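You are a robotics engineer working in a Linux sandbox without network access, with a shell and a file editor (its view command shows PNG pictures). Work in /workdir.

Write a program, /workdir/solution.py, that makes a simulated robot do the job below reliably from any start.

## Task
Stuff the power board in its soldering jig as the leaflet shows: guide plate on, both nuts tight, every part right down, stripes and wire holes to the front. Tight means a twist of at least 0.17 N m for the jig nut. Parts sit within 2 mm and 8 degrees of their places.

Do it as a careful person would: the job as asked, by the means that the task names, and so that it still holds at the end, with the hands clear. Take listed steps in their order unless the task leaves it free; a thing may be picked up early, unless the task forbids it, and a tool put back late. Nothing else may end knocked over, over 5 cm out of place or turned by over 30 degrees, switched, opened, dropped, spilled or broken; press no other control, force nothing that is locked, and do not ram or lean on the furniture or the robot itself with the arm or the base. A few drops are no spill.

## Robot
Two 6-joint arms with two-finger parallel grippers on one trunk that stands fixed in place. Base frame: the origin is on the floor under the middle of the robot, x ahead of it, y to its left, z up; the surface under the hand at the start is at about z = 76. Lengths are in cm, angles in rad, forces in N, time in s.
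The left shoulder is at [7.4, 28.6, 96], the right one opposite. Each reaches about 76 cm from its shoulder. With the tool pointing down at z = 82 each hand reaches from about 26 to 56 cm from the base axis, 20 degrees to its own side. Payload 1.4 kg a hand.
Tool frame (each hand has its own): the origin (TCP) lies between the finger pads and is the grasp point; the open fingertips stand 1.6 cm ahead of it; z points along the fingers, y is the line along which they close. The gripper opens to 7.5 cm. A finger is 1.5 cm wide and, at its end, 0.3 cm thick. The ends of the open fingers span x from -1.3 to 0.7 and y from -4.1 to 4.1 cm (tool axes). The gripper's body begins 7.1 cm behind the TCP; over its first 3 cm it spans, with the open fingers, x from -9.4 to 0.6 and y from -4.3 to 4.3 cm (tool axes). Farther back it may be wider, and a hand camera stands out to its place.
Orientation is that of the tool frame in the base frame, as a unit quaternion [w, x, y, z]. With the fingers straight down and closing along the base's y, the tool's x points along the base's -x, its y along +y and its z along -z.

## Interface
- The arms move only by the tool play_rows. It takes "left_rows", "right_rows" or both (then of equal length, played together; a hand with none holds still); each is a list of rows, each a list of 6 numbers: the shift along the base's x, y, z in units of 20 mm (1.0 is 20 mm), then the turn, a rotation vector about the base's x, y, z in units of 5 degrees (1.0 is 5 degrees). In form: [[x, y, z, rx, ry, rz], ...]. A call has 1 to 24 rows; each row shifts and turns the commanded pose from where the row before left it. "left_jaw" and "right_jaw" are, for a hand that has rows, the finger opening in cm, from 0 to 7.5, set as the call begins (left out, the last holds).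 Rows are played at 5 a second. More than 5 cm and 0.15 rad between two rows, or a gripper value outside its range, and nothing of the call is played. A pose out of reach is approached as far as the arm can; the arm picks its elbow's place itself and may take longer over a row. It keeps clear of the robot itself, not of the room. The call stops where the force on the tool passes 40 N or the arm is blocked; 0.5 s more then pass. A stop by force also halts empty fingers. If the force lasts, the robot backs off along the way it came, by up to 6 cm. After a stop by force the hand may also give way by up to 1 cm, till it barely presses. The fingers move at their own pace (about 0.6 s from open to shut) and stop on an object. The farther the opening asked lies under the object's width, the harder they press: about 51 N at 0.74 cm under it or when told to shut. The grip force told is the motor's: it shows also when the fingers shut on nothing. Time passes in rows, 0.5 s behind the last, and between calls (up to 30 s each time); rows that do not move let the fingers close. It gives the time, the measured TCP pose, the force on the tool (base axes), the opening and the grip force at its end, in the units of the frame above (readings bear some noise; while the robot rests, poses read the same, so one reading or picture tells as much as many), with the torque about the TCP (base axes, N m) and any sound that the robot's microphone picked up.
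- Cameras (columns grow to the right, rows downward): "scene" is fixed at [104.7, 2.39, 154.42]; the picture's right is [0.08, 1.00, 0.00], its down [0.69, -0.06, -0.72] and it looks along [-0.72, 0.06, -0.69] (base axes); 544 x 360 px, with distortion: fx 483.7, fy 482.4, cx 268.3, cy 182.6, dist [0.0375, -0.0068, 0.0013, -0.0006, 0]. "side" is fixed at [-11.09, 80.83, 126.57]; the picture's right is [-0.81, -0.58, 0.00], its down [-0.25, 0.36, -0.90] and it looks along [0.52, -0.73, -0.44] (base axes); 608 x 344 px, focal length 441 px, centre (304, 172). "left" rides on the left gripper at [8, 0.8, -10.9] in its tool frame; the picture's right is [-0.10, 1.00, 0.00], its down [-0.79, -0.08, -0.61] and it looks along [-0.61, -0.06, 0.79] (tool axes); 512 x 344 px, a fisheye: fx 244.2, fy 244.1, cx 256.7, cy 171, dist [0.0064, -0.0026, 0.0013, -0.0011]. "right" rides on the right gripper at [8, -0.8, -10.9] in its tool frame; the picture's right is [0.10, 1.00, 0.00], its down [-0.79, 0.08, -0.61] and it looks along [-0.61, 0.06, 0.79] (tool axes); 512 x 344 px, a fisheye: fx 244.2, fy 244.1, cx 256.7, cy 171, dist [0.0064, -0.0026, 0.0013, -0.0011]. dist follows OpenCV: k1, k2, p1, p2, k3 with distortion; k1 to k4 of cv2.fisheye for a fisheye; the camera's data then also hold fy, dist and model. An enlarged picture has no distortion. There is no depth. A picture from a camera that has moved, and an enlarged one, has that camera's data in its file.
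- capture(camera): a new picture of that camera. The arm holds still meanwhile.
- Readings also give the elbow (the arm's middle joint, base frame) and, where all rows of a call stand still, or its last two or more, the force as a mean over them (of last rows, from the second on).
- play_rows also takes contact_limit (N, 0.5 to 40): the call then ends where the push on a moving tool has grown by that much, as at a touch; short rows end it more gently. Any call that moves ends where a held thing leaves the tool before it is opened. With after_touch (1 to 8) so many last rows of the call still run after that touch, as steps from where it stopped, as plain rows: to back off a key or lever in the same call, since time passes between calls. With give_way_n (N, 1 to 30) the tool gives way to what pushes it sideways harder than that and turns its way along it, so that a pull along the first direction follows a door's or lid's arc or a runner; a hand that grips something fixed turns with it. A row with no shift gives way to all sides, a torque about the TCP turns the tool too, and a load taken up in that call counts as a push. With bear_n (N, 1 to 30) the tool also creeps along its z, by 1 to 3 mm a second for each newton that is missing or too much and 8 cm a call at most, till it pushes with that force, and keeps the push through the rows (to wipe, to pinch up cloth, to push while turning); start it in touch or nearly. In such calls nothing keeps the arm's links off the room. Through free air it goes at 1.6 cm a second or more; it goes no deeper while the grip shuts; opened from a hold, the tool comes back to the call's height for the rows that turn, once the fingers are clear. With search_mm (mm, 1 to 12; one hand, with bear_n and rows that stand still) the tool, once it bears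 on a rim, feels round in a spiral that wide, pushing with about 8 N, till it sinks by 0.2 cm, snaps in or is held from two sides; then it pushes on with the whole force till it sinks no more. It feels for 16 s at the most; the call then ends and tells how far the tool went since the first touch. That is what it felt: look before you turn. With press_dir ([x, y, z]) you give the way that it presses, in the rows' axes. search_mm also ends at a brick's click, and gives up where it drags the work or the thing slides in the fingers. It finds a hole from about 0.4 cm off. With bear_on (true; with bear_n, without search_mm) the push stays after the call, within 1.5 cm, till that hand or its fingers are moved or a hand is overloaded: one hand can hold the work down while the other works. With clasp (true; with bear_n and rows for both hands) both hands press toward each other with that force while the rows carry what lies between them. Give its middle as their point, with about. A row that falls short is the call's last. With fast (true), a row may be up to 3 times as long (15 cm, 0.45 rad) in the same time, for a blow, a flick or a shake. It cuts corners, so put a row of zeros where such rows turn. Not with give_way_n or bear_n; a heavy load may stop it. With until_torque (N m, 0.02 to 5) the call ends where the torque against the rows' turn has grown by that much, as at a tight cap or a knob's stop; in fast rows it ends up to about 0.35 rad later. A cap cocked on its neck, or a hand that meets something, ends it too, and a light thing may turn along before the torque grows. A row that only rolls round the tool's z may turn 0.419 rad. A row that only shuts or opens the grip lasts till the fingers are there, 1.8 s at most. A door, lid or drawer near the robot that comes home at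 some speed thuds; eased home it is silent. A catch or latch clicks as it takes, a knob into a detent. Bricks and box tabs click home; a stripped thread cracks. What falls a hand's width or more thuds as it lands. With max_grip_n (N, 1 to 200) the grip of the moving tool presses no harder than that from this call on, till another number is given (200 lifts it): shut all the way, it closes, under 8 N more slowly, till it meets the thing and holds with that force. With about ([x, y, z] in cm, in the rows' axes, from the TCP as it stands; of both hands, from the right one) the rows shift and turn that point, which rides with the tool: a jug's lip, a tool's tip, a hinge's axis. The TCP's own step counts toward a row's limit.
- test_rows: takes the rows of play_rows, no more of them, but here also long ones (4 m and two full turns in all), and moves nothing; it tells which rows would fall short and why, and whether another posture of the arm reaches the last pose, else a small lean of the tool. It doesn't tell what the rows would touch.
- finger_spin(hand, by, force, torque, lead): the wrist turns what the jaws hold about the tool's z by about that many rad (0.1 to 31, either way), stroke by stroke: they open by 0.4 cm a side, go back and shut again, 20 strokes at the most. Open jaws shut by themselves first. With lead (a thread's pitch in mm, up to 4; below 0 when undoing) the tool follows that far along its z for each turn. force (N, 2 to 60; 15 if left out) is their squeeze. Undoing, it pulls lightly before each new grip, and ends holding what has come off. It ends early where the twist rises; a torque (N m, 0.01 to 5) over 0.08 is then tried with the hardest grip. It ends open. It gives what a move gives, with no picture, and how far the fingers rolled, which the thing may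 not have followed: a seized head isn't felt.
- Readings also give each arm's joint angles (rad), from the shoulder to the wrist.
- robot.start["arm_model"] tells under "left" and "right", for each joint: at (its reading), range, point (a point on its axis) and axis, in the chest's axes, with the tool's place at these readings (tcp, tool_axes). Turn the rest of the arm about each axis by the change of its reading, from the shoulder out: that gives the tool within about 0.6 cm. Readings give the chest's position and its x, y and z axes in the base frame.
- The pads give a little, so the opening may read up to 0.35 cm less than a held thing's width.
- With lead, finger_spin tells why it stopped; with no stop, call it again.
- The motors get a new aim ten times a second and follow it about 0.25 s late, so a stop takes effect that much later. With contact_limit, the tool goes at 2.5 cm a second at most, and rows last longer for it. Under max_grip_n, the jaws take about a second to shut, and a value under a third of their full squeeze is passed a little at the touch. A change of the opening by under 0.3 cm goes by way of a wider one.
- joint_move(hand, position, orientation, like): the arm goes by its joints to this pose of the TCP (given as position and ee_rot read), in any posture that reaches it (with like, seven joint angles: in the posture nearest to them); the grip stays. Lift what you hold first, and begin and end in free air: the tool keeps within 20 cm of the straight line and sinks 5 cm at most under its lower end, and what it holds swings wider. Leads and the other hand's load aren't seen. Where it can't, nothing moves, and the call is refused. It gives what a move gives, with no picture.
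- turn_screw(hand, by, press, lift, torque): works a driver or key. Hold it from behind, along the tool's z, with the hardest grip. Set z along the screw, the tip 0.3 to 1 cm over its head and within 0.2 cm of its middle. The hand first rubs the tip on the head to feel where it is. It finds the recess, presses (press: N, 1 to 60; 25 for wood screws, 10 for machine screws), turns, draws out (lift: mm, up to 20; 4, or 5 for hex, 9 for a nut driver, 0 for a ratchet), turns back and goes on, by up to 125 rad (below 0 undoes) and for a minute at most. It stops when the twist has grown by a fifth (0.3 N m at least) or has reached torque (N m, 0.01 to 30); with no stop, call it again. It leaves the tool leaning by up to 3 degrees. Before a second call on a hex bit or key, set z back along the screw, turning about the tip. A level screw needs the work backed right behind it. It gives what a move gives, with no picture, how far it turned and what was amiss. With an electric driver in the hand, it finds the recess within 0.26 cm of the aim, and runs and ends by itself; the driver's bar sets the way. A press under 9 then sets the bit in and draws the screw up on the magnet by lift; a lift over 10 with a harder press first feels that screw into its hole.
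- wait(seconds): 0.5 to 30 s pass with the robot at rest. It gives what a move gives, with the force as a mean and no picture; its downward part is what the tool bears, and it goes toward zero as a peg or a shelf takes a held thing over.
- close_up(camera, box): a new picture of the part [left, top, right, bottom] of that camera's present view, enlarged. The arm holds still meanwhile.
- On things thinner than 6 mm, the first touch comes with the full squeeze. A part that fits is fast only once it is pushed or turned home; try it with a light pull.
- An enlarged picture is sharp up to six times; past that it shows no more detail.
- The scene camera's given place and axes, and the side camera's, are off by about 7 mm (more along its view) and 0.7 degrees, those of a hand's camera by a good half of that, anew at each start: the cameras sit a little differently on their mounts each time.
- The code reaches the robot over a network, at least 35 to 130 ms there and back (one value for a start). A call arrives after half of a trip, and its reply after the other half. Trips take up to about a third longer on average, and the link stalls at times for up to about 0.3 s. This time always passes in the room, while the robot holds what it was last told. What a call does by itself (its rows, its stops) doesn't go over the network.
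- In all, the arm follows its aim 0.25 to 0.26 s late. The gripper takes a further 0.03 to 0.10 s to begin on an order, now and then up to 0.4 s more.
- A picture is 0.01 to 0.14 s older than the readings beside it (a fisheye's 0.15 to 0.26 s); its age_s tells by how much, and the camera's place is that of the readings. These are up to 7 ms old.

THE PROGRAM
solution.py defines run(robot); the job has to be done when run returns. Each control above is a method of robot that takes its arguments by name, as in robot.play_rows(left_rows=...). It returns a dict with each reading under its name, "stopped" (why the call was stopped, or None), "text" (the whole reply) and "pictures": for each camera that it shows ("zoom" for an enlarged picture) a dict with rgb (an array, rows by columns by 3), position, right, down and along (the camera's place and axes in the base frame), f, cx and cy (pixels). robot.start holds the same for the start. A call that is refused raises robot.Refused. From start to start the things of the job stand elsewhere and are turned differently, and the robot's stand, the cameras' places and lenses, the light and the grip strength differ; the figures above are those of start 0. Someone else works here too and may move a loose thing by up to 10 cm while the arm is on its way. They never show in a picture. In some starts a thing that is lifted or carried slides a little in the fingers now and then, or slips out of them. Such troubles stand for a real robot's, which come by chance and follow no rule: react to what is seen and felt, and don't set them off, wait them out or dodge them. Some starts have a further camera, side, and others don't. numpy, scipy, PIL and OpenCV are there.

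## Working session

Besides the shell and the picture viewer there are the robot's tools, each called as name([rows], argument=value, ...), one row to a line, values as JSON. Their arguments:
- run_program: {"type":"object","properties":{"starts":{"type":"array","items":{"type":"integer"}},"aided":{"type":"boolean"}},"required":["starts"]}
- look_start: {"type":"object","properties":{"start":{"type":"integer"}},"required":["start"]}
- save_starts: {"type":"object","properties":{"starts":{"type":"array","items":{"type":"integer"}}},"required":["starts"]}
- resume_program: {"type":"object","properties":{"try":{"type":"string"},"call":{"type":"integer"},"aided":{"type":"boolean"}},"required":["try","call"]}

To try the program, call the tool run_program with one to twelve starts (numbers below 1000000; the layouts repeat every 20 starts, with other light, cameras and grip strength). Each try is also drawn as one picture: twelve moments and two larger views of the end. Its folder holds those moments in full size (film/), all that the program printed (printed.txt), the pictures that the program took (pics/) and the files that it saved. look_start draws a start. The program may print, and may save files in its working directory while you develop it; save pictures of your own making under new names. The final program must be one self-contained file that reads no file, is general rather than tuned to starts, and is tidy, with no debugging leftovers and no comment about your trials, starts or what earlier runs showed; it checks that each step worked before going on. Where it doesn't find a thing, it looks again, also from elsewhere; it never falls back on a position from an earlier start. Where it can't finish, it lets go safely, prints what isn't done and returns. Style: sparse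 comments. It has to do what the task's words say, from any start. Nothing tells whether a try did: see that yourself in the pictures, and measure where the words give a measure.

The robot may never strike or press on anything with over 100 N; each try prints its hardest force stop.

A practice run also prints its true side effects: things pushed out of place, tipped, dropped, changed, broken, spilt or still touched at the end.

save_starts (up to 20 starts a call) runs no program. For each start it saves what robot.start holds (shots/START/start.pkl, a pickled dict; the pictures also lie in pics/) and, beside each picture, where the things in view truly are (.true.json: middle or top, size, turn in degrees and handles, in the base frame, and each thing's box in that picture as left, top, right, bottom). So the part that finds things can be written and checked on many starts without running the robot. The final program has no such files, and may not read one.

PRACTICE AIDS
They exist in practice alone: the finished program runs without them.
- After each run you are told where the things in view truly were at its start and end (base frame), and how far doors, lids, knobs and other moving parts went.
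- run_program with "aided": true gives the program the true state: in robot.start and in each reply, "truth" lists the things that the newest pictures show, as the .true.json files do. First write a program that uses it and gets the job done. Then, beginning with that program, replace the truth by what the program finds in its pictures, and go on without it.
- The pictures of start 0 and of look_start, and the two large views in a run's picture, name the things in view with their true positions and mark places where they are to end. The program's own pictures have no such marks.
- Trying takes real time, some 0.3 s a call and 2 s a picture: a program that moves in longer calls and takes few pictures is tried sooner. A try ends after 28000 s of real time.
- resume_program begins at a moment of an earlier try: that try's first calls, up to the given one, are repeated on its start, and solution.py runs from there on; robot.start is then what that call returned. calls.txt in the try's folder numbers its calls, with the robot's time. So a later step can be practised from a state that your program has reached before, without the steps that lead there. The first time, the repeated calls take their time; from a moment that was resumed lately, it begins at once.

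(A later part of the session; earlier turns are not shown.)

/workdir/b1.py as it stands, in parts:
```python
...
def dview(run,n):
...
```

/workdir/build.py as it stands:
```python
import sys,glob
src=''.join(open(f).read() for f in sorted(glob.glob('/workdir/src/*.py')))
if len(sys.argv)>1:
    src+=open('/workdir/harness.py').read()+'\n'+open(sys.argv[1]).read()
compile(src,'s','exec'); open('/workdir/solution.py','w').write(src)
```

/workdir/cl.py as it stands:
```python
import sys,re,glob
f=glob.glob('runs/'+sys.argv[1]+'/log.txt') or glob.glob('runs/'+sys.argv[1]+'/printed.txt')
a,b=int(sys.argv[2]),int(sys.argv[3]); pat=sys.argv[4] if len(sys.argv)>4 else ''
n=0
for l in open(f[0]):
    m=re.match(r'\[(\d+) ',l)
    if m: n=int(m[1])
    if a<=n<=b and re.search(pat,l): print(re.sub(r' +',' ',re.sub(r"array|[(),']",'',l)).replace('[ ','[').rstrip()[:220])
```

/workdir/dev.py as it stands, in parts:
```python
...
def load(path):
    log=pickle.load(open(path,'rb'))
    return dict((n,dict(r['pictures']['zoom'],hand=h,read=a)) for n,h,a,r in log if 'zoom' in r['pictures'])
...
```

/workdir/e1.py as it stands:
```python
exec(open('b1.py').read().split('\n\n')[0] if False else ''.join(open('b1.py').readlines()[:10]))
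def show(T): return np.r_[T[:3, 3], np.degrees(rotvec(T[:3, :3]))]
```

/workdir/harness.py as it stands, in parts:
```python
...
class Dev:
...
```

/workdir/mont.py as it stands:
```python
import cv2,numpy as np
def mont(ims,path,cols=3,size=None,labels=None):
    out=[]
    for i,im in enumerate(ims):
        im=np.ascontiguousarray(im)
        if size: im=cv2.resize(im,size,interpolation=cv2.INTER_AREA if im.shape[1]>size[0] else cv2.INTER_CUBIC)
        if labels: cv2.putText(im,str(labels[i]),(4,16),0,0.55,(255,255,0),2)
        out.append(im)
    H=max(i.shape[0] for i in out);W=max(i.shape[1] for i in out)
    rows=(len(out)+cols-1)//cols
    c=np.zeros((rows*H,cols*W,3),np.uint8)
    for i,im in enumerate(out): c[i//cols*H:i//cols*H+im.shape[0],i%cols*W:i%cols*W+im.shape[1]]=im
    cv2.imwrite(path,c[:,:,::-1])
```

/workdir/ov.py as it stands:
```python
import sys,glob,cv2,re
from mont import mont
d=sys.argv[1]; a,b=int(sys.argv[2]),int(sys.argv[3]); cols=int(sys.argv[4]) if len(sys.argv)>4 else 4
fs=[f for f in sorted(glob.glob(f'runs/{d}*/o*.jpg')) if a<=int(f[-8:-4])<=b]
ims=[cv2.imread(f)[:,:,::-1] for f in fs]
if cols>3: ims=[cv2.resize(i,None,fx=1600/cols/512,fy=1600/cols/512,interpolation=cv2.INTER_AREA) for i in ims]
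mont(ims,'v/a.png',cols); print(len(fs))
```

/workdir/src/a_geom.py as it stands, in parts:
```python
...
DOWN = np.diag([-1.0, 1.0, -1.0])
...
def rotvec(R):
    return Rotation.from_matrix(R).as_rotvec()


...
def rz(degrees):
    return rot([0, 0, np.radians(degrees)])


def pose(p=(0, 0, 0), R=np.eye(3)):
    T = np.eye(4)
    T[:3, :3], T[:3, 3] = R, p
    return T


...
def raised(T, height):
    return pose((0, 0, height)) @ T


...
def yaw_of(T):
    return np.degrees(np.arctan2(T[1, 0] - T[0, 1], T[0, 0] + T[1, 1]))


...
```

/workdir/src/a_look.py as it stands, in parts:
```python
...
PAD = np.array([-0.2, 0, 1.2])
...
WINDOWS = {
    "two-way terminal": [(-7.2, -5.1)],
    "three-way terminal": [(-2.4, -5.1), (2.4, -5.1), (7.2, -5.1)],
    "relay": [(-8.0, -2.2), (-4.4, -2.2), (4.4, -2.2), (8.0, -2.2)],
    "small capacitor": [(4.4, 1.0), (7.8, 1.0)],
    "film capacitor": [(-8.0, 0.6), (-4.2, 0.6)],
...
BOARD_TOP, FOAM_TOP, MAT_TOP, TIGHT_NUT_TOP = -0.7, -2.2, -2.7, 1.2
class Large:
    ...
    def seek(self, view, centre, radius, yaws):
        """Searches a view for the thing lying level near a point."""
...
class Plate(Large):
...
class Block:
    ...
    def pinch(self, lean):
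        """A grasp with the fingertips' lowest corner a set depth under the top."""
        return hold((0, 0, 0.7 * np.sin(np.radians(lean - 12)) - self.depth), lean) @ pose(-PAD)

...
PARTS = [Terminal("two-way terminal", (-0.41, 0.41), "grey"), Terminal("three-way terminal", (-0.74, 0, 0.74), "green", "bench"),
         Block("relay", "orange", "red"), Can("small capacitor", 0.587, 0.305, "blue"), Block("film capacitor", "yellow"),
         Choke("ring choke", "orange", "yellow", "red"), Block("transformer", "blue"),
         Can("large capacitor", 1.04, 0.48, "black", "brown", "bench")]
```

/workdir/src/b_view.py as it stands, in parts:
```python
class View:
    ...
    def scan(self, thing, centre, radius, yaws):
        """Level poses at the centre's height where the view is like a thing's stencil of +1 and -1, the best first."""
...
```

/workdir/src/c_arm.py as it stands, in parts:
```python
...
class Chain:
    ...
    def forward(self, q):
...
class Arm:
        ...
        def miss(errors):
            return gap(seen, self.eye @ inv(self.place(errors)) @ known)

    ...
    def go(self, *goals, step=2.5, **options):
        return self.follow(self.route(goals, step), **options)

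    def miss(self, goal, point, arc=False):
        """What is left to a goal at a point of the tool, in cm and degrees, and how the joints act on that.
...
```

```bash
cd /workdir && python cl.py 020_start0 124 160 "grip|sight_small|load|go |take_stock|settle" | cut -c1-200; ls runs/020_start7 | grep -v -E "^[do]0"; sed -n 1,3p runs/020_start7/calls.txt | cut -c1-300
```

```text
[124 186s] grip 2.52 2.52 0.1
[125 187s] go left [40.5 17.05 83.89] miss [-0.14 0.12 -0.08 0.2 0.49 -0.22]
[127 190s] go left [32. 30. 94.] miss [-0.14 -0.17 -0.15 0.17 0.03 -0.75]
[128 192s] go right [44. -10. 90.5] miss [0.01 -0.34 0.03 -0.33 -0.36 -0.59]
[130 197s] go right [44. -18. 92.] miss [-0.45 0.28 0.13 0.2 0.66 0.16]
[131 197s] take_stock [three [31.65 -8.93 0.22] three [24.86 -8.93 0.22] relay [18.53 -4.35 0.24] relay [31.71 -4.32 0.1 ] relay [24.89 -4.3 0.06] small [31.81 0.79 0.29] film [18.5 0.49 0.18] film [2
[132 204s] go right [32. -30. 94.] miss [0.41 -0.03 -0.19 0.35 0.04 -0.14]
[133 208s] go left [38.07 -15.09 83.58] miss [0.47 0.07 -1.48 -0.79 -0.82 0.66]
[134 208s] sight_small three-way terminal [24.82 -9.05 0.11 0. 0. -0.03]
[135 210s] go left [37.95 -15.05 81.97] miss [-0.51 1.36 -1.88 2.84 1.73 0.23]
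[136 210s] sight_small three-way terminal [24.96 -8.97 0.03 0. 0. 0.15]
[137 211s] go left [38.03 -15.19 80.39] miss [-0.63 1.45 -3.37 3.54 2.34 0.39]
[141 215s] settle False 4 [-0.67 1.46 -3.34 3.44 2.37 0.25]
[142 216s] grip 0 0.0 39.6
[143 218s] grip 4.4 4.44 0.0
[144 222s] go left [32. 30. 94.] miss [-0.72 0.44 -3.24 0.72 1.85 -2.57]
[145 224s] go right [44. -10. 90.5] miss [-0.2 -0.08 0.27 -0.43 -0.39 -0.06]
[146 224s] take_stock [three [31.65 -8.93 0.22] relay [18.53 -4.35 0.24] relay [31.71 -4.32 0.1 ] relay [24.89 -4.3 0.06] small [31.81 0.79 0.29] film [18.5 0.49 0.18] film [24.92 0.55 0.08] ring [25.
[147 231s] go right [38.34 -21.87 83.58] miss [0.37 -0.1 0.48 0.38 -1.25 -0.27]
[148 231s] sight_small three-way terminal [31.8 -8.8 0.35 0. 0. 0.51]
[149 233s] go right [38.48 -22.02 82.2 ] miss [0.36 0.14 0.32 0.1 -0.54 0.31]
[150 233s] sight_small three-way terminal [31.85 -8.78 0.42 0. 0. -0.14]
[151 234s] go right [38.5 -22.06 80.78] miss [-0.11 -0.07 -0.12 -0.14 0.17 -0.35]
[151 234s] settle True 0 [-0.12 -0.07 -0.12 -0.14 0.17 -0.35]
[152 236s] grip 0 2.27 50.3
[153 238s] go right [38.71 -22.06 86.37] miss [-0.46 -0.09 -0.62 -0.46 1.5 0.11]
[154 238s] load three-way terminal [0.01 -0.03 -0.05 -0.15 -0.15 0.13] 0.91 84
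[155 242s] go right [40.79 12.26 86.37] miss [0.03 0.16 0. -0.22 -0.17 -0.37]
[156 242s] load three-way terminal [-0. 0.03 -0.01 0.01 -0.1 0.09] 0.99 85
[157 244s] go right [40.85 12.43 83.38] miss [-0.12 0.06 -0.16 0.23 -0.2 0.32]
[159 246s] settle True 2 [0.07 -0.02 -0.07 0.01 -0.69 0.06]
[160 246s] load three-way terminal [-0. -0. 0. -0.15 -0.15 0.09] 0.99 85
calls.txt
film
film.png
log.txt
moves.pkl
pics
printed.txt
solution.py
1 2.3 s play_rows
2 6.1 s play_rows
3 6.2 s close_up
```

```bash
cd /workdir && python - <<'E'
import pickle,numpy as np
np.set_printoptions(precision=3,suppress=True,linewidth=220)
M=pickle.load(open('runs/020_start0/moves.pkl','rb'))
for m in M:
    if 133<=m[0]<=144: print(m[0],m[1],'cmd',m[4][-1],'q',m[5],'F',np.array(m[9][:9]).round(1),m[10])
print()
M=pickle.load(open('runs/020_start7/moves.pkl','rb'))
for m in M:
    if 46<=m[0]<=51: print(m[0],m[1],len(m[4]),'cmd',m[4][-1],'q',m[5],'F',np.array(m[9][:9]).round(1),m[10])
E
python cl.py 020_start1 80 92 | cut -c1-200; ls runs/020_start7/pics | head -30 | tr '\n' ' '; cat runs/020_start7/printed.txt | head -5
```

```text
133 left cmd [1.038 1.096 0.784 1.025 1.973 1.049] q [1.035 1.087 0.667 1.136 1.954 1.028] F [  0.5   1.    0.4  -0.    0.1  -0.1  36.  -15.6  85.7] follow
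135 left cmd [1.02  1.037 0.853 0.956 1.976 1.045] q [1.034 1.058 0.782 0.973 1.96  1.03 ] F [  5.5 -13.1   2.4  -0.1   0.1  -0.   37.2 -16.5  84.7] follow
137 left cmd [1.021 1.116 0.868 0.917 1.976 1.047] q [1.034 1.053 0.799 0.945 1.962 1.03 ] F [  5.9 -11.8   2.1  -0.1   0.   -0.1  37.4 -16.7  84.5] follow
138 left cmd [1.018 1.145 0.88  0.934 1.969 1.049] q [1.034 1.053 0.801 0.945 1.964 1.032] F [  2.4  -4.7   0.6  -0.1   0.   -0.1  37.4 -16.7  84.5] settle
139 left cmd [1.014 1.146 0.879 0.939 1.967 1.041] q [1.034 1.053 0.801 0.945 1.964 1.032] F [  2.4  -5.4   1.2  -0.2  -0.   -0.1  37.4 -16.7  84.5] settle
140 left cmd [1.014 1.146 0.879 0.942 1.965 1.037] q [1.034 1.053 0.801 0.945 1.964 1.032] F [  2.5  -5.1   0.8  -0.1   0.   -0.1  37.4 -16.7  84.5] settle
141 left cmd [1.014 1.146 0.879 0.944 1.965 1.035] q [1.034 1.053 0.801 0.945 1.964 1.032] F [  3.   -5.4   1.2  -0.1  -0.   -0.1  37.4 -16.7  84.5] settle
142 left cmd [1.017 1.107 0.839 0.944 1.965 1.035] q [1.033 1.053 0.801 0.945 1.964 1.032] F [ -2.4   1.7  -0.6  -0.2  -0.   -0.1  37.4 -16.6  84.4] grip
143 left cmd [1.017 1.107 0.839 0.944 1.965 1.035] q [1.028 1.053 0.803 0.948 1.964 1.032] F [  4.3  -7.    1.7  -0.    0.   -0.1  37.6 -16.3  84.4] grip
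144 left cmd [-0.02   0.178  1.805  1.184  1.591 -0.022] q [-0.009  0.136  1.708  1.268  1.563  0.04 ] F [-5.4 -0.2 -3.2  0.  -0.   0.1 33.  30.  97.2] follow

46 left 5 cmd [-0.457  0.793  1.499  0.871  1.527  1.115] q [-0.447  0.773  1.469  0.897  1.542  1.131] F [-0.2 -1.2  2.6  0.   0.1  0.  45.3 44.  80.4] follow
47 left 3 cmd [-0.457  0.795  1.495  0.875  1.527  1.115] q [-0.447  0.773  1.475  0.89   1.541  1.131] F [ 3.2 -0.2  4.2  0.2  0.5  0.  45.3 44.  80.3] grip
49 left 2 cmd [-0.448  0.722  1.411  1.03   1.54   1.148] q [-0.447  0.691  1.372  1.068  1.541  1.128] F [ 4.   1.8  1.7 -0.   0.1 -0.1 45.5 44.1 86.1] follow
51 left 4 cmd [-0.432  0.77   1.449  0.944  1.541  1.16 ] q [-0.447  0.703  1.445  0.952  1.541  1.131] F [ 0.2  0.9  2.4 -0.   0.1 -0.1 45.8 44.  83.7] follow
[80 128s] sight_small nut [-3.95 -10.84 -1.17 0. 0. -0. ]
[81 130s] go left [35.11 14.38 79.5 ] miss [0.09 -0.05 -0.1 -0.08 0.12 0.13]
[81 130s] settle True 0 [0.09 -0.05 -0.1 -0.08 0.12 0.13]
[82 131s] grip 0 2.35 57.2
[84 135s] go left [38. 13. 90.] miss [-0.11 0.37 -0.82 1.13 0.7 0.3 ]
[85 135s] observe left [-0.02 0.03 0.01 0.01 0.04 0.14] 363
[85 135s] take_stock [nut [3.92 -10.8 -1.14] two-w [0.54 -17.15 -0.79] nut [-2.29 -9.92 -1.45]]
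[86 139s] go left [35.95 12.67 82.22] miss [0.55 -0.02 0.18 -0.21 -0.9 0.36]
[87 139s] observe left [-0.01 0.04 0.02 -0.03 -0.01 0.14] 137
[87 139s] sight_small nut [-2.29 -9.96 -1.43 0. 0. 0. ]
[88 140s] go left [35.91 12.68 80.74] miss [-0.08 0.15 -0.09 0.33 0.45 -0.02]
[89 140s] observe left [-0.05 0.05 -0.09 0.1 0.14 0.02] 114
[89 140s] sight_small nut [-2.31 -10.16 -1.2 0. 0. 0. ]
[90 142s] go left [35.72 12.71 79.47] miss [-0.05 0.01 -0.13 0.12 0.13 -0.03]
[90 142s] settle True 0 [-0.05 0.01 -0.14 0.12 0.13 -0.03]
[91 144s] grip 0 2.29 58.3
[92 146s] go left [35.84 12.73 85.91] miss [-0.2 0.13 -0.37 0.35 0.57 -0.06]
000_left.json 000_left.png 000_right.json 000_right.png 000_scene.json 000_scene.png 000_side.json 000_side.png 004_zoom.json 004_zoom.png 007_zoom.json 007_zoom.png 010_zoom.json 010_zoom.png 012_zoom.json 012_zoom.png 014_zoom.json 014_zoom.png 017_zoom.json 017_zoom.png 019_zoom.json 019_zoom.png 022_zoom.json 022_zoom.png 025_zoom.json 025_zoom.png 027_zoom.json 027_zoom.png 034_zoom.json 034_zoom.png [35 54s] board done
Trying again: the guide plate slipped out of the fingers
[73 115s] plate done [-0.08 -0.11  0.    0.    0.   -0.01]
[82 130s] left 10 100 -125
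Trying again: the nut won't start on its stud
```

```bash
cd /workdir && cat > g2.py <<'E'
def script(job):
    R=Dev.robot._r
    P=pose((46.4,10,79.7),rz(-90)); K={k.name:k for k in PARTS}
    def foam(n,x,y,lean): return n+' foam %s'%y,pose((x,y,77.5+K[n].height),rz(-90))@K[n].pinch(lean)
    def win(n,i,lean): return n+' win %d'%i,P@pose((*WINDOWS[n][i],BOARD_TOP+K[n].height))@K[n].pinch(lean)
    def test(arm,name,G):
        T=arm.chain.forward(arm.command)[0]; rows=[]
        for N in (raised(G,5),G):
            rows.append(list(np.r_[(N-T)[:3,3]/2,np.degrees(rotvec(N[:3,:3]@T[:3,:3].T))/5])); T=N
        r=R.test_rows(**{arm.side+'_rows':rows})
        print(arm.side,name,'|',' '.join(l for l in r['text'].split('\n') if not l.startswith(('left_','right_','chest','clock')))[:420])
    job.clear=84
    for park in ((32,30,94),(24,46,96)):
        print('PARK',park)
        job.right.go(pose((park[0],-park[1],park[2]),DOWN),step=4); job.left.go(pose((40,5,92),DOWN),step=4)
        for t in (foam('three-way terminal',37.6,-14.8,27),foam('film capacitor',47,-14.8,45),foam('film capacitor',47,-8.4,27),foam('transformer',52.4,-8.4,39),foam('two-way terminal',37.6,-8.4,12),win('film capacitor',1,45),win('film capacitor',1,52),win('transformer',0,46))[:8 if park[0]==32 else 2]: test(job.left,*t)
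        job.left.go(pose((park[0],park[1],park[2]),DOWN),step=4); job.right.go(pose((40,-5,92),DOWN),step=4)
        for t in (win('ring choke',0,45),win('ring choke',0,52),win('large capacitor',0,36),win('film capacitor',1,45),foam('film capacitor',47,-14.8,45),foam('ring choke',52.4,-15.2,45))[:6 if park[0]==32 else 0]: test(job.right,*t)
E
python build.py g2.py
```

```text
(no output)
```

run_program(starts=[0])

```text
start 0: the program ran to its end; ended at 22 s after 24 calls; force stops 0; side effects: none; picture: runs/021_start0/film.png
truly, at the start (base frame, cm): bare power board middle [45.2, 30.5, 79.0], turned 0.0 degrees; guide plate middle [45.2, 45.5, 78.9], turned 0.0 degrees; transformer middle [52.4, -8.4, 78.8], turned -90.0 degrees; ring choke middle [52.4, -15.2, 78.9], turned -90.0 degrees; large capacitor middle [52.4, -21.6, 79.0], turned -90.0 degrees; large capacitor middle [52.4, -27.6, 79.0], turned -90.0 degrees; small capacitor middle [47.2, -21.6, 78.5], turned -90.0 degrees; small capacitor middle [47.2, -27.6, 78.5], turned -90.0 degrees; film capacitor middle [47.0, -8.4, 78.3], turned -90.0 degrees; film capacitor middle [47.0, -14.8, 78.3], turned -90.0 degrees; relay middle [42.2, -8.4, 78.3], turned -90.0 degrees; relay middle [42.2, -14.8, 78.3], turned -90.0 degrees; relay middle [42.2, -21.6, 78.3], turned -90.0 degrees; relay middle [42.2, -27.6, 78.3], turned -90.0 degrees; three-way terminal middle [37.6, -14.8, 78.3], turned -90.0 degrees; three-way terminal middle [37.6, -21.6, 78.3], turned -90.0 degrees
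truly, at the end (base frame, cm): bare power board middle [45.2, 30.5, 79.0], turned 0.0 degrees; guide plate middle [45.2, 45.5, 78.9], turned 0.0 degrees; transformer middle [52.4, -8.4, 78.8], turned -90.0 degrees; ring choke middle [52.4, -15.2, 78.9], turned -90.0 degrees; large capacitor middle [52.4, -21.6, 79.0], turned -90.0 degrees; large capacitor middle [52.4, -27.6, 79.0], turned -90.0 degrees; small capacitor middle [47.2, -21.6, 78.5], turned -90.0 degrees; small capacitor middle [47.2, -27.6, 78.5], turned -90.0 degrees; film capacitor middle [47.0, -8.4, 78.3], turned -90.0 degrees; film capacitor middle [47.0, -14.8, 78.3], turned -90.0 degrees; relay middle [42.2, -8.4, 78.3], turned -90.0 degrees; relay middle [42.2, -14.8, 78.3], turned -90.0 degrees; relay middle [42.2, -21.6, 78.3], turned -90.0 degrees; relay middle [42.2, -27.6, 78.3], turned -90.0 degrees; three-way terminal middle [37.6, -14.8, 78.3], turned -90.0 degrees; three-way terminal middle [37.6, -21.6, 78.3], turned -90.0 degrees
PARK (32, 30, 94)
left three-way terminal foam -14.8 | every row is in reach
left film capacitor foam -14.8 | every row is in reach
left film capacitor foam -8.4 | every row is in reach
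left transformer foam -8.4 | every row is in reach
left two-way terminal foam -8.4 | every row is in reach
left film capacitor win 1 | every row is in reach
left film capacitor win 1 | every row is in reach
left transformer win 0 | every row is in reach
right ring choke win 0 | every row is in reach
right ring choke win 0 | every row is in reach
right large capacitor win 0 | every row is in reach
right film capacitor win 1 | every row is in reach
right film capacitor foam -14.8 | every row is in reach
right ring choke foam -15.2 | every row is in reach
PARK (24, 46, 96)
left three-way terminal foam -14.8 | every row is in reach
left film capacitor foam -14.8 | every row is in reach
[8 22s] END wall 21
```

View /workdir/runs/020_start0/film.png

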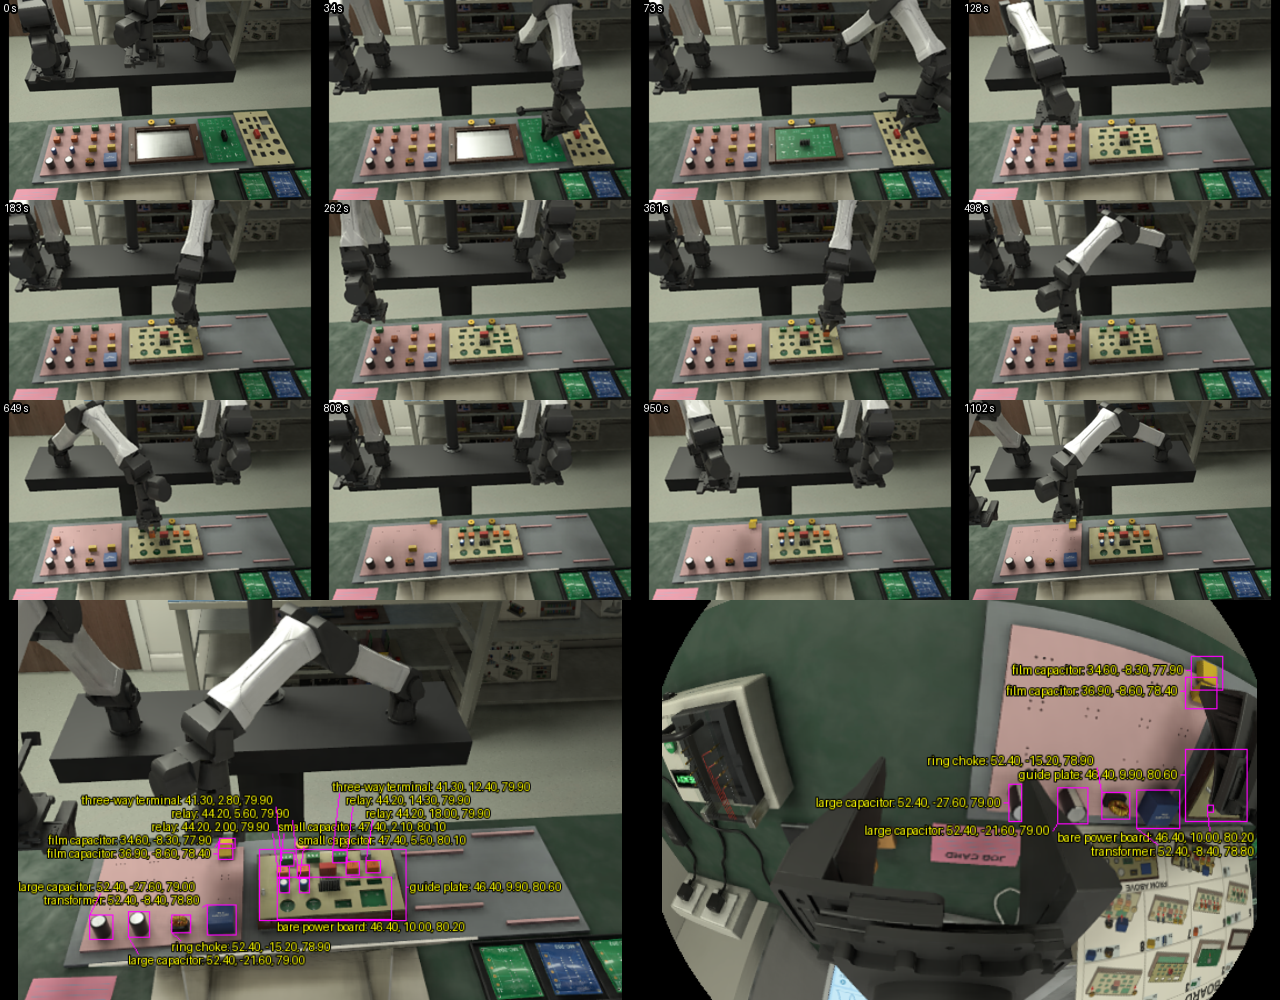

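```bash
cd /workdir && cat > g2.py <<'E'
def script(job):
    P=pose((46.4,10,79.7),rz(-90)); K={k.name:k for k in PARTS}
    def foam(n,x,y,lean): return n+' foam %s'%y,pose((x,y,77.5+K[n].height),rz(-90))@K[n].pinch(lean)
    def test(arm,name,G):
        for h in (6,3):
            arm.go(raised(G,h),step=3 if h==6 else 1,jaw=4.4)
            r=arm.reply
            print(name,h,arm.miss(raised(G,h),PAD)[0],'|',' '.join(l for l in r['text'].split('\n') if not l.startswith(('left_','right_','chest','clock')))[:420])
        arm.go(raised(G,8))
    job.clear=84
    for park in ((32,30,94),(24,46,96)):
        print('PARK',park)
        job.right.go(pose((park[0],-park[1],park[2]),DOWN),step=4); job.left.go(pose((40,5,92),DOWN),step=4)
        for t in (foam('three-way terminal',37.6,-14.8,27),foam('film capacitor',47,-14.8,45)): test(job.left,*t)
        job.left.go(pose((40,5,92),DOWN),step=4)
E
python build.py g2.py
```

```text
(no output)
```

run_program(starts=[0])

```text
start 0: the program ran to its end; ended at 7 s after 4 calls; force stops 0; side effects: none; picture: runs/022_start0/film.png
truly, at the start (base frame, cm): bare power board middle [45.2, 30.5, 79.0], turned 0.0 degrees; guide plate middle [45.2, 45.5, 78.9], turned 0.0 degrees; transformer middle [52.4, -8.4, 78.8], turned -90.0 degrees; ring choke middle [52.4, -15.2, 78.9], turned -90.0 degrees; large capacitor middle [52.4, -21.6, 79.0], turned -90.0 degrees; large capacitor middle [52.4, -27.6, 79.0], turned -90.0 degrees; small capacitor middle [47.2, -21.6, 78.5], turned -90.0 degrees; small capacitor middle [47.2, -27.6, 78.5], turned -90.0 degrees; film capacitor middle [47.0, -8.4, 78.3], turned -90.0 degrees; film capacitor middle [47.0, -14.8, 78.3], turned -90.0 degrees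; relay middle [42.2, -8.4, 78.3], turned -90.0 degrees; relay middle [42.2, -14.8, 78.3], turned -90.0 degrees; relay middle [42.2, -21.6, 78.3], turned -90.0 degrees; relay middle [42.2, -27.6, 78.3], turned -90.0 degrees; three-way terminal middle [37.6, -14.8, 78.3], turned -90.0 degrees; three-way terminal middle [37.6, -21.6, 78.3], turned -90.0 degrees
truly, at the end (base frame, cm): bare power board middle [45.2, 30.5, 79.0], turned 0.0 degrees; guide plate middle [45.2, 45.5, 78.9], turned 0.0 degrees; transformer middle [52.4, -8.4, 78.8], turned -90.0 degrees; ring choke middle [52.4, -15.2, 78.9], turned -90.0 degrees; large capacitor middle [52.4, -21.6, 79.0], turned -90.0 degrees; large capacitor middle [52.4, -27.6, 79.0], turned -90.0 degrees; small capacitor middle [47.2, -21.6, 78.5], turned -90.0 degrees; small capacitor middle [47.2, -27.6, 78.5], turned -90.0 degrees; film capacitor middle [47.0, -8.4, 78.3], turned -90.0 degrees; film capacitor middle [47.0, -14.8, 78.3], turned -90.0 degrees; relay middle [42.2, -8.4, 78.3], turned -90.0 degrees; relay middle [42.2, -14.8, 78.3], turned -90.0 degrees; relay middle [42.2, -21.6, 78.3], turned -90.0 degrees; relay middle [42.2, -27.6, 78.3], turned -90.0 degrees; three-way terminal middle [37.6, -14.8, 78.3], turned -90.0 degrees; three-way terminal middle [37.6, -21.6, 78.3], turned -90.0 degrees
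PARK (32, 30, 94)
three-way terminal foam -14.8 6 [ 0.85  0.77 -0.47 -0.12  0.15  1.05] | left joints allow a turn about the tool's z of: [0.175, -1.047]
three-way terminal foam -14.8 3 [-0.03  0.44 -0.65  0.61  0.67  0.61] | left joints allow a turn about the tool's z of: [0.698, -1.047]
Traceback (most recent call last):
  File "solution.py", line 1407, in run
    script(job)
    ~~~~~~^^^^^
  File "solution.py", line 1427, in script
    for t in (foam('three-way terminal',37.6,-14.8,27),foam('film capacitor',47,-14.8,45)): test(job.left,*t)
                                                                                            ~~~~^^^^^^^^^^^^^
  File "solution.py", line 1422, in test
    arm.go(raised(G,8))
    ~~~~~~^^^^^^^^^^^^^
  File "solution.py", line 1387, in g
    n = Dev.calls; r = f(s, *a, **k); say(name, fmt(s, a, k, r, Dev.calls - n)); return r
                       ~^^^^^^^^^^^^
  File "solution.py", line 800, in go
    return self.follow(self.route(goals, step), **options)
                       ~~~~~~~~~~^^^^^^^^^^^^^
  File "solution.py", line 784, in route
    path.append(self.solved(pose(T[:3, 3] + t * (goal[:3, 3] - T[:3, 3]), rot(turn * t) @ T[:3, :3]), path[-1]))
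                ~~~~~~~~~~~^^^^^^^^^^^^^^^^^^^^^^^^^^^^^^^^^^^^^^^^^^^^^^^^^^^^^^^^^^^^^^^^^^^^^^^^^^^^^^^^^^^^
  File "solution.py", line 704, in solved
    raise Trouble("a pose is out of the %s arm's reach" % self.side)
<run_path>.Trouble: a pose is out of the left arm's reach
[4 7s] END wall 8
```

```bash
cd /workdir && sed -i 's/for h in (6,3):/for h in (5,3,1.5):/; s/step=3 if h==6/step=3 if h==5/; s/arm.go(raised(G,8))/arm.go(raised(G,5))/; s/arm.miss(raised(G,h),PAD)\[0\]/arm.miss(raised(G,h),PAD)[0],arm.q,r["left_ft_force"]/' g2.py && python build.py g2.py && python ov.py 020_start0 134 136 2
```

```text
2
```

run_program(starts=[0])

```text
start 0: the program ran to its end; ended at 35 s after 22 calls; force stops 0; side effects: none; picture: runs/023_start0/film.png
truly, at the start (base frame, cm): bare power board middle [45.2, 30.5, 79.0], turned 0.0 degrees; guide plate middle [45.2, 45.5, 78.9], turned 0.0 degrees; transformer middle [52.4, -8.4, 78.8], turned -90.0 degrees; ring choke middle [52.4, -15.2, 78.9], turned -90.0 degrees; large capacitor middle [52.4, -21.6, 79.0], turned -90.0 degrees; large capacitor middle [52.4, -27.6, 79.0], turned -90.0 degrees; small capacitor middle [47.2, -21.6, 78.5], turned -90.0 degrees; small capacitor middle [47.2, -27.6, 78.5], turned -90.0 degrees; film capacitor middle [47.0, -8.4, 78.3], turned -90.0 degrees; film capacitor middle [47.0, -14.8, 78.3], turned -90.0 degrees; relay middle [42.2, -8.4, 78.3], turned -90.0 degrees; relay middle [42.2, -14.8, 78.3], turned -90.0 degrees; relay middle [42.2, -21.6, 78.3], turned -90.0 degrees; relay middle [42.2, -27.6, 78.3], turned -90.0 degrees; three-way terminal middle [37.6, -14.8, 78.3], turned -90.0 degrees; three-way terminal middle [37.6, -21.6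, 78.3], turned -90.0 degrees
truly, at the end (base frame, cm): bare power board middle [45.2, 30.5, 79.0], turned 0.0 degrees; guide plate middle [45.2, 45.5, 78.9], turned 0.0 degrees; transformer middle [52.4, -8.4, 78.8], turned -90.0 degrees; ring choke middle [52.4, -15.2, 78.9], turned -90.0 degrees; large capacitor middle [52.4, -21.6, 79.0], turned -90.0 degrees; large capacitor middle [52.4, -27.6, 79.0], turned -90.0 degrees; small capacitor middle [47.2, -21.6, 78.5], turned -90.0 degrees; small capacitor middle [47.2, -27.6, 78.5], turned -90.0 degrees; film capacitor middle [47.0, -8.4, 78.3], turned -90.0 degrees; film capacitor middle [47.0, -14.7, 78.3], turned -93.0 degrees; relay middle [42.2, -8.4, 78.3], turned -90.0 degrees; relay middle [42.2, -14.8, 78.3], turned -90.0 degrees; relay middle [42.2, -21.6, 78.3], turned -90.0 degrees; relay middle [42.2, -27.6, 78.3], turned -90.0 degrees; three-way terminal middle [37.6, -14.8, 78.3], turned -90.0 degrees; three-way terminal middle [37.6, -21.6, 78.3], turned -90.0 degrees
PARK (32, 30, 94)
three-way terminal foam -14.8 5 [ 0.81  0.81 -0.44 -0.06 -0.07  1.43] [1.04 1.11 0.63 1.15 1.97 0.97] [-6.7, 13.7, -2.1] | left joints allow a turn about the tool's z of: [0.175, -1.047]
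three-way terminal foam -14.8 3 [ 0.05  0.46 -0.7   0.58  0.72  0.43] [1.03 1.08 0.75 1.03 1.97 0.97] [6.4, -12.7, 0.5] | left joints allow a turn about the tool's z of: [0.524, -1.047]
three-way terminal foam -14.8 1.5 [ 0.02  0.05 -0.39  0.2   0.34  0.18] [1.03 1.08 0.82 0.97 1.97 0.97] [0.9, -3.0, 4.1] | left joints allow a turn about the tool's z of: [0.0, -1.047]
film capacitor foam -14.8 5 [-0.18  0.03 -0.78  0.7   0.19  0.08] [0.96 1.11 0.72 0.78 2.18 0.79] [0.3, -0.6, 3.6] | left joints allow a turn about the tool's z of: [0.524, -1.222]
film capacitor foam -14.8 3 [ 0.28 -0.11  0.05 -0.21 -0.21  0.3 ] [0.96 1.12 0.81 0.7  2.19 0.79] [-3.3, 6.2, 1.2] | left joints allow a turn about the tool's z of: [0.0, -1.222]
film capacitor foam -14.8 1.5 [ 0.17  0.01  0.21 -0.24 -0.17  0.28] [0.96 1.15 0.82 0.66 2.19 0.79] [-4.3, 5.1, 1.4] | left joints allow a turn about the tool's z of: [0.175, -1.222]
PARK (24, 46, 96)
three-way terminal foam -14.8 5 [ 0.76 -0.01  0.01 -0.13  0.18  1.07] [1.04 1.04 0.77 1.07 1.97 0.96] [-6.3, 12.3, -1.9] | left joints allow a turn about the tool's z of: [0.524, -1.047]
three-way terminal foam -14.8 3 [ 0.2  -0.09  0.35 -0.38  0.12  0.43] [1.03 1.08 0.8  1.01 1.97 0.97] [-2.5, 4.1, 1.7] | left joints allow a turn about the tool's z of: [0.698, -1.047]
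three-way terminal foam -14.8 1.5 [-0.01  0.27 -0.05  0.38  0.57  0.38] [1.03 1.09 0.82 0.96 1.97 0.97] [-2.0, 1.2, 3.3] | left joints allow a turn about the tool's z of: [0.873, -1.047]
film capacitor foam -14.8 5 [ 0.18 -0.41  0.55 -0.85 -0.46 -0.17] [0.96 1.12 0.74 0.78 2.19 0.79] [-4.4, 5.5, 1.1] | left joints allow a turn about the tool's z of: [0.524, -1.222]
film capacitor foam -14.8 3 [-0.07 -0.09 -0.33 -0.15  0.22  0.11] [0.96 1.12 0.78 0.71 2.19 0.78] [-2.3, 1.8, 2.2] | left joints allow a turn about the tool's z of: [0.873, -1.222]
film capacitor foam -14.8 1.5 [-0.18  0.08 -0.23  0.09  0.39  0.11] [0.96 1.15 0.81 0.66 2.19 0.78] [0.8, -1.2, 3.3] | left joints allow a turn about the tool's z of: [0.873, -1.222]
[22 35s] END wall 33
```

View /workdir/v/a.png

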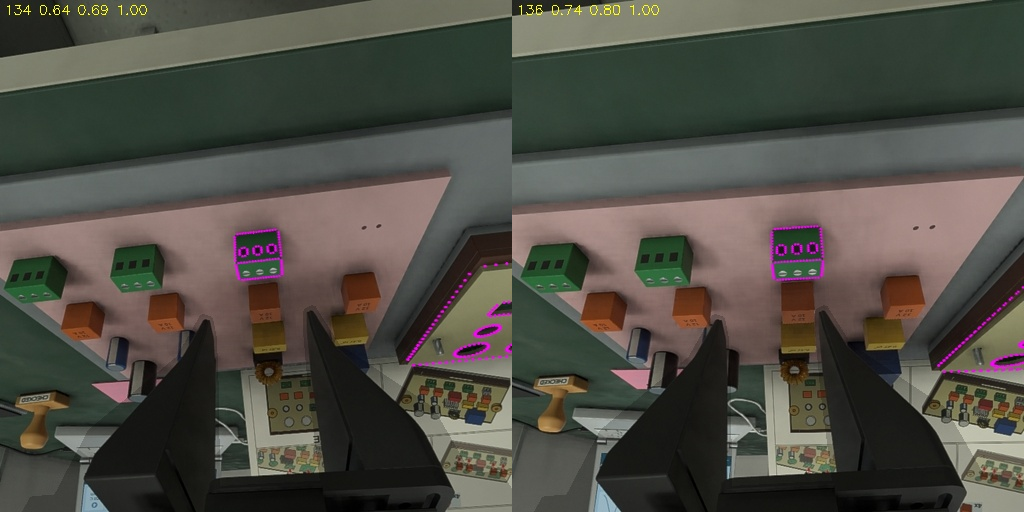

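```bash
cd /workdir && sed -n 1,12p b1.py; cat > h3.py <<'E'
exec(open('e1.py').read())
for n in (77,79,81,83,85,87):
    v=dview(f'runs/020_start5/d{n:04d}.pkl'); d=pickle.load(open(f'runs/020_start5/d{n:04d}.pkl','rb'))
    P=Plate(); P.blocks=d['blocks']; T=d['plate']
    for r,yr in ((9,12),(14,21)):
        c=v.scan(P,T[:3,3],r,yaw_of(T)+np.arange(-yr,yr+1,3))
        s=P.seek(v,T[:3,3],r,yaw_of(T)+np.arange(-yr,yr+1,3))
        print(n,r,len(c),[show(inv(T)@x) for x in c[:1]],None if s is None else show(inv(T)@inv(v.world)@s))
E
python h3.py
```

```text
exec(open('dev.py').read())
def dview(run,n):
    d=pickle.load(open(glob.glob(f'runs/{run}*/d{n:04d}.pkl')[0],'rb'))
    v=View(dict(rgb=cv2.imdecode(d['png'],1),f=d['f'],cx=d['c'][0],cy=d['c'][1])); v.d=d
    v.world=d['eye']@inv(d['tool'])
    for way, hull in itertools.product((-1, 1), FINGER_HULLS):
        v.hide(d['eye'], (np.array(hull) + (0, d['opening'] / 2, 0)) * (1, way, 1))
    v.hide(d['eye'], GRIPPER_BODY)
    if d['grey'] is not None: v.balance(d['grey'])
    return vTraceback (most recent call last):
  File "/workdir/h3.py", line 3, in <module>
    v=dview(f'runs/020_start5/d{n:04d}.pkl'); d=pickle.load(open(f'runs/020_start5/d{n:04d}.pkl','rb'))
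TypeError: dview() missing 1 required positional argument: 'n'
```

```bash
cd /workdir && sed -i "s/v=dview(f'runs\/020_start5\/d{n:04d}.pkl')/v=dview('020_start5',n)/" h3.py && python h3.py; python cl.py 020_start5 1 30 "observe" | cut -c1-120
```

```text
77 9 1 [array([-0.331,  0.584,  0.   ,  0.   ,  0.   ,  3.   ])] [ 0.038 -0.691  2.167 -1.343  3.224  3.611]
77 14 1 [array([-0.331,  0.584,  0.   ,  0.   ,  0.   ,  3.   ])] [ 0.038 -0.691  2.167 -1.343  3.224  3.611]
79 9 0 [] None
79 14 0 [] None
81 9 0 [] None
81 14 0 [] None
83 9 0 [] None
83 14 0 [] None
85 9 1 [array([-0.63 ,  0.568,  0.   ,  0.   ,  0.   ,  3.   ])] [ 0.049 -0.631  2.168 -1.24   2.782  4.103]
85 14 1 [array([-0.63 ,  0.568,  0.   ,  0.   ,  0.   ,  3.   ])] [ 0.049 -0.631  2.168 -1.24   2.782  4.103]
87 9 1 [array([-0.93 ,  0.553,  0.   ,  0.   ,  0.   ,  3.   ])] [-0.118 -0.583  2.32  -1.179  3.305  3.398]
87 14 1 [array([-0.93 ,  0.553,  0.   ,  0.   ,  0.   ,  3.   ])] [-0.118 -0.583  2.32  -1.179  3.305  3.398]
[12 18s] observe left [0.21 0.22 0.31 3.97 -1.68 -1.47] 130
[14 21s] observe left [0.39 0.68 -1.55 -2.99 -1.09 -3.57] 193
[16 23s] observe left [-0.32 0.15 -0.41 -0.34 0.18 0.16] 205
[18 26s] observe left [-0.06 0.09 0. -0.01 -0.16 0.11] 141
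[20 29s] observe left [-0.04 -0.03 0.05 -0.27 0.16 0.02] 209
[22 31s] observe left [0. 0.02 -0. -0.07 0.14 -0.01] 351
[24 36s] observe left [-0.05 -0.01 -0.08 -0.29 0.34 0. ] 481
[26 38s] observe left [0.01 -0.01 -0.01 -0.1 0.03 0. ] 464
```

```bash
cd /workdir && python cl.py 020_start5 70 90 | cut -c1-150; tail -5 runs/020_start5/printed.txt | cut -c1-200; python ov.py 020_start5 12 16 3
```

```text
[70 110s] load guide plate [-0.01 0.03 -0.01 0.04 -0.1 -0.02] 0.91 379
[70 110s] observe left [-0. -0.1 -0.04 -0.05 -0.06 -0.06] 81
[70 110s] held_off [-0.02 -0.01 0.13 0.09 0.01 -0.13]
[71 111s] go left [44.41 10.91 80.8 ] miss [-0.04 0.02 0.01 0.05 0.1 0. ]
[72 112s] grip 4.92 4.94 0.0
[73 114s] go left [44.45 10.88 85.79] miss [-0.33 0.12 -0.33 0.17 0.7 -0.01]
[74 114s] observe left [-0.01 0.01 -0.02 0.06 0.06 -0. ] 482
[74 114s] sight_large guide plate [-0.01 0.01 0.26 0. 0. -0.08]
[74 114s] plate done [-0.01 0.01 -0.07 0. 0. -0.08]
[75 118s] go left [32. 30. 94.] miss [-0.46 0.01 -1.01 0.41 1.74 -0.05]
[76 121s] go right [39.55 4.79 89.04] miss [0.29 0.06 -0. -0.14 0.18 -0.29]
[78 124s] go right [40.55 13.79 87.04] miss [0.32 -0.2 -0.15 -0.11 -0.64 -0.1 ]
[80 127s] go right [44.55 1.79 86.04] miss [-0.98 0.43 -0.36 -0.65 0.25 1.52]
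[82 130s] go right [37.55 9.79 86.04] miss [-0.63 -0.3 -0.2 0.04 1.15 0.03]
[84 133s] go right [43.55 6.79 91.04] miss [-0.61 0.15 0.34 0.56 0.66 0.71]
[86 135s] go right [38.55 1.79 92.04] miss [-0.39 -0.02 0.11 0.71 0.29 0.3 ]
[87 135s] observe right [-0.13 0.97 -1.95 -3.34 -0.98 -3.38] 436
[87 135s] END wall 290
    ~~~~~~~~~~~~~^^^^^^^^^^^
  File "solution.py", line 1005, in calibrate
    raise Trouble("lost sight of the jig")
<run_path>.Trouble: lost sight of the jig
[87 135s] END wall 290
3
```

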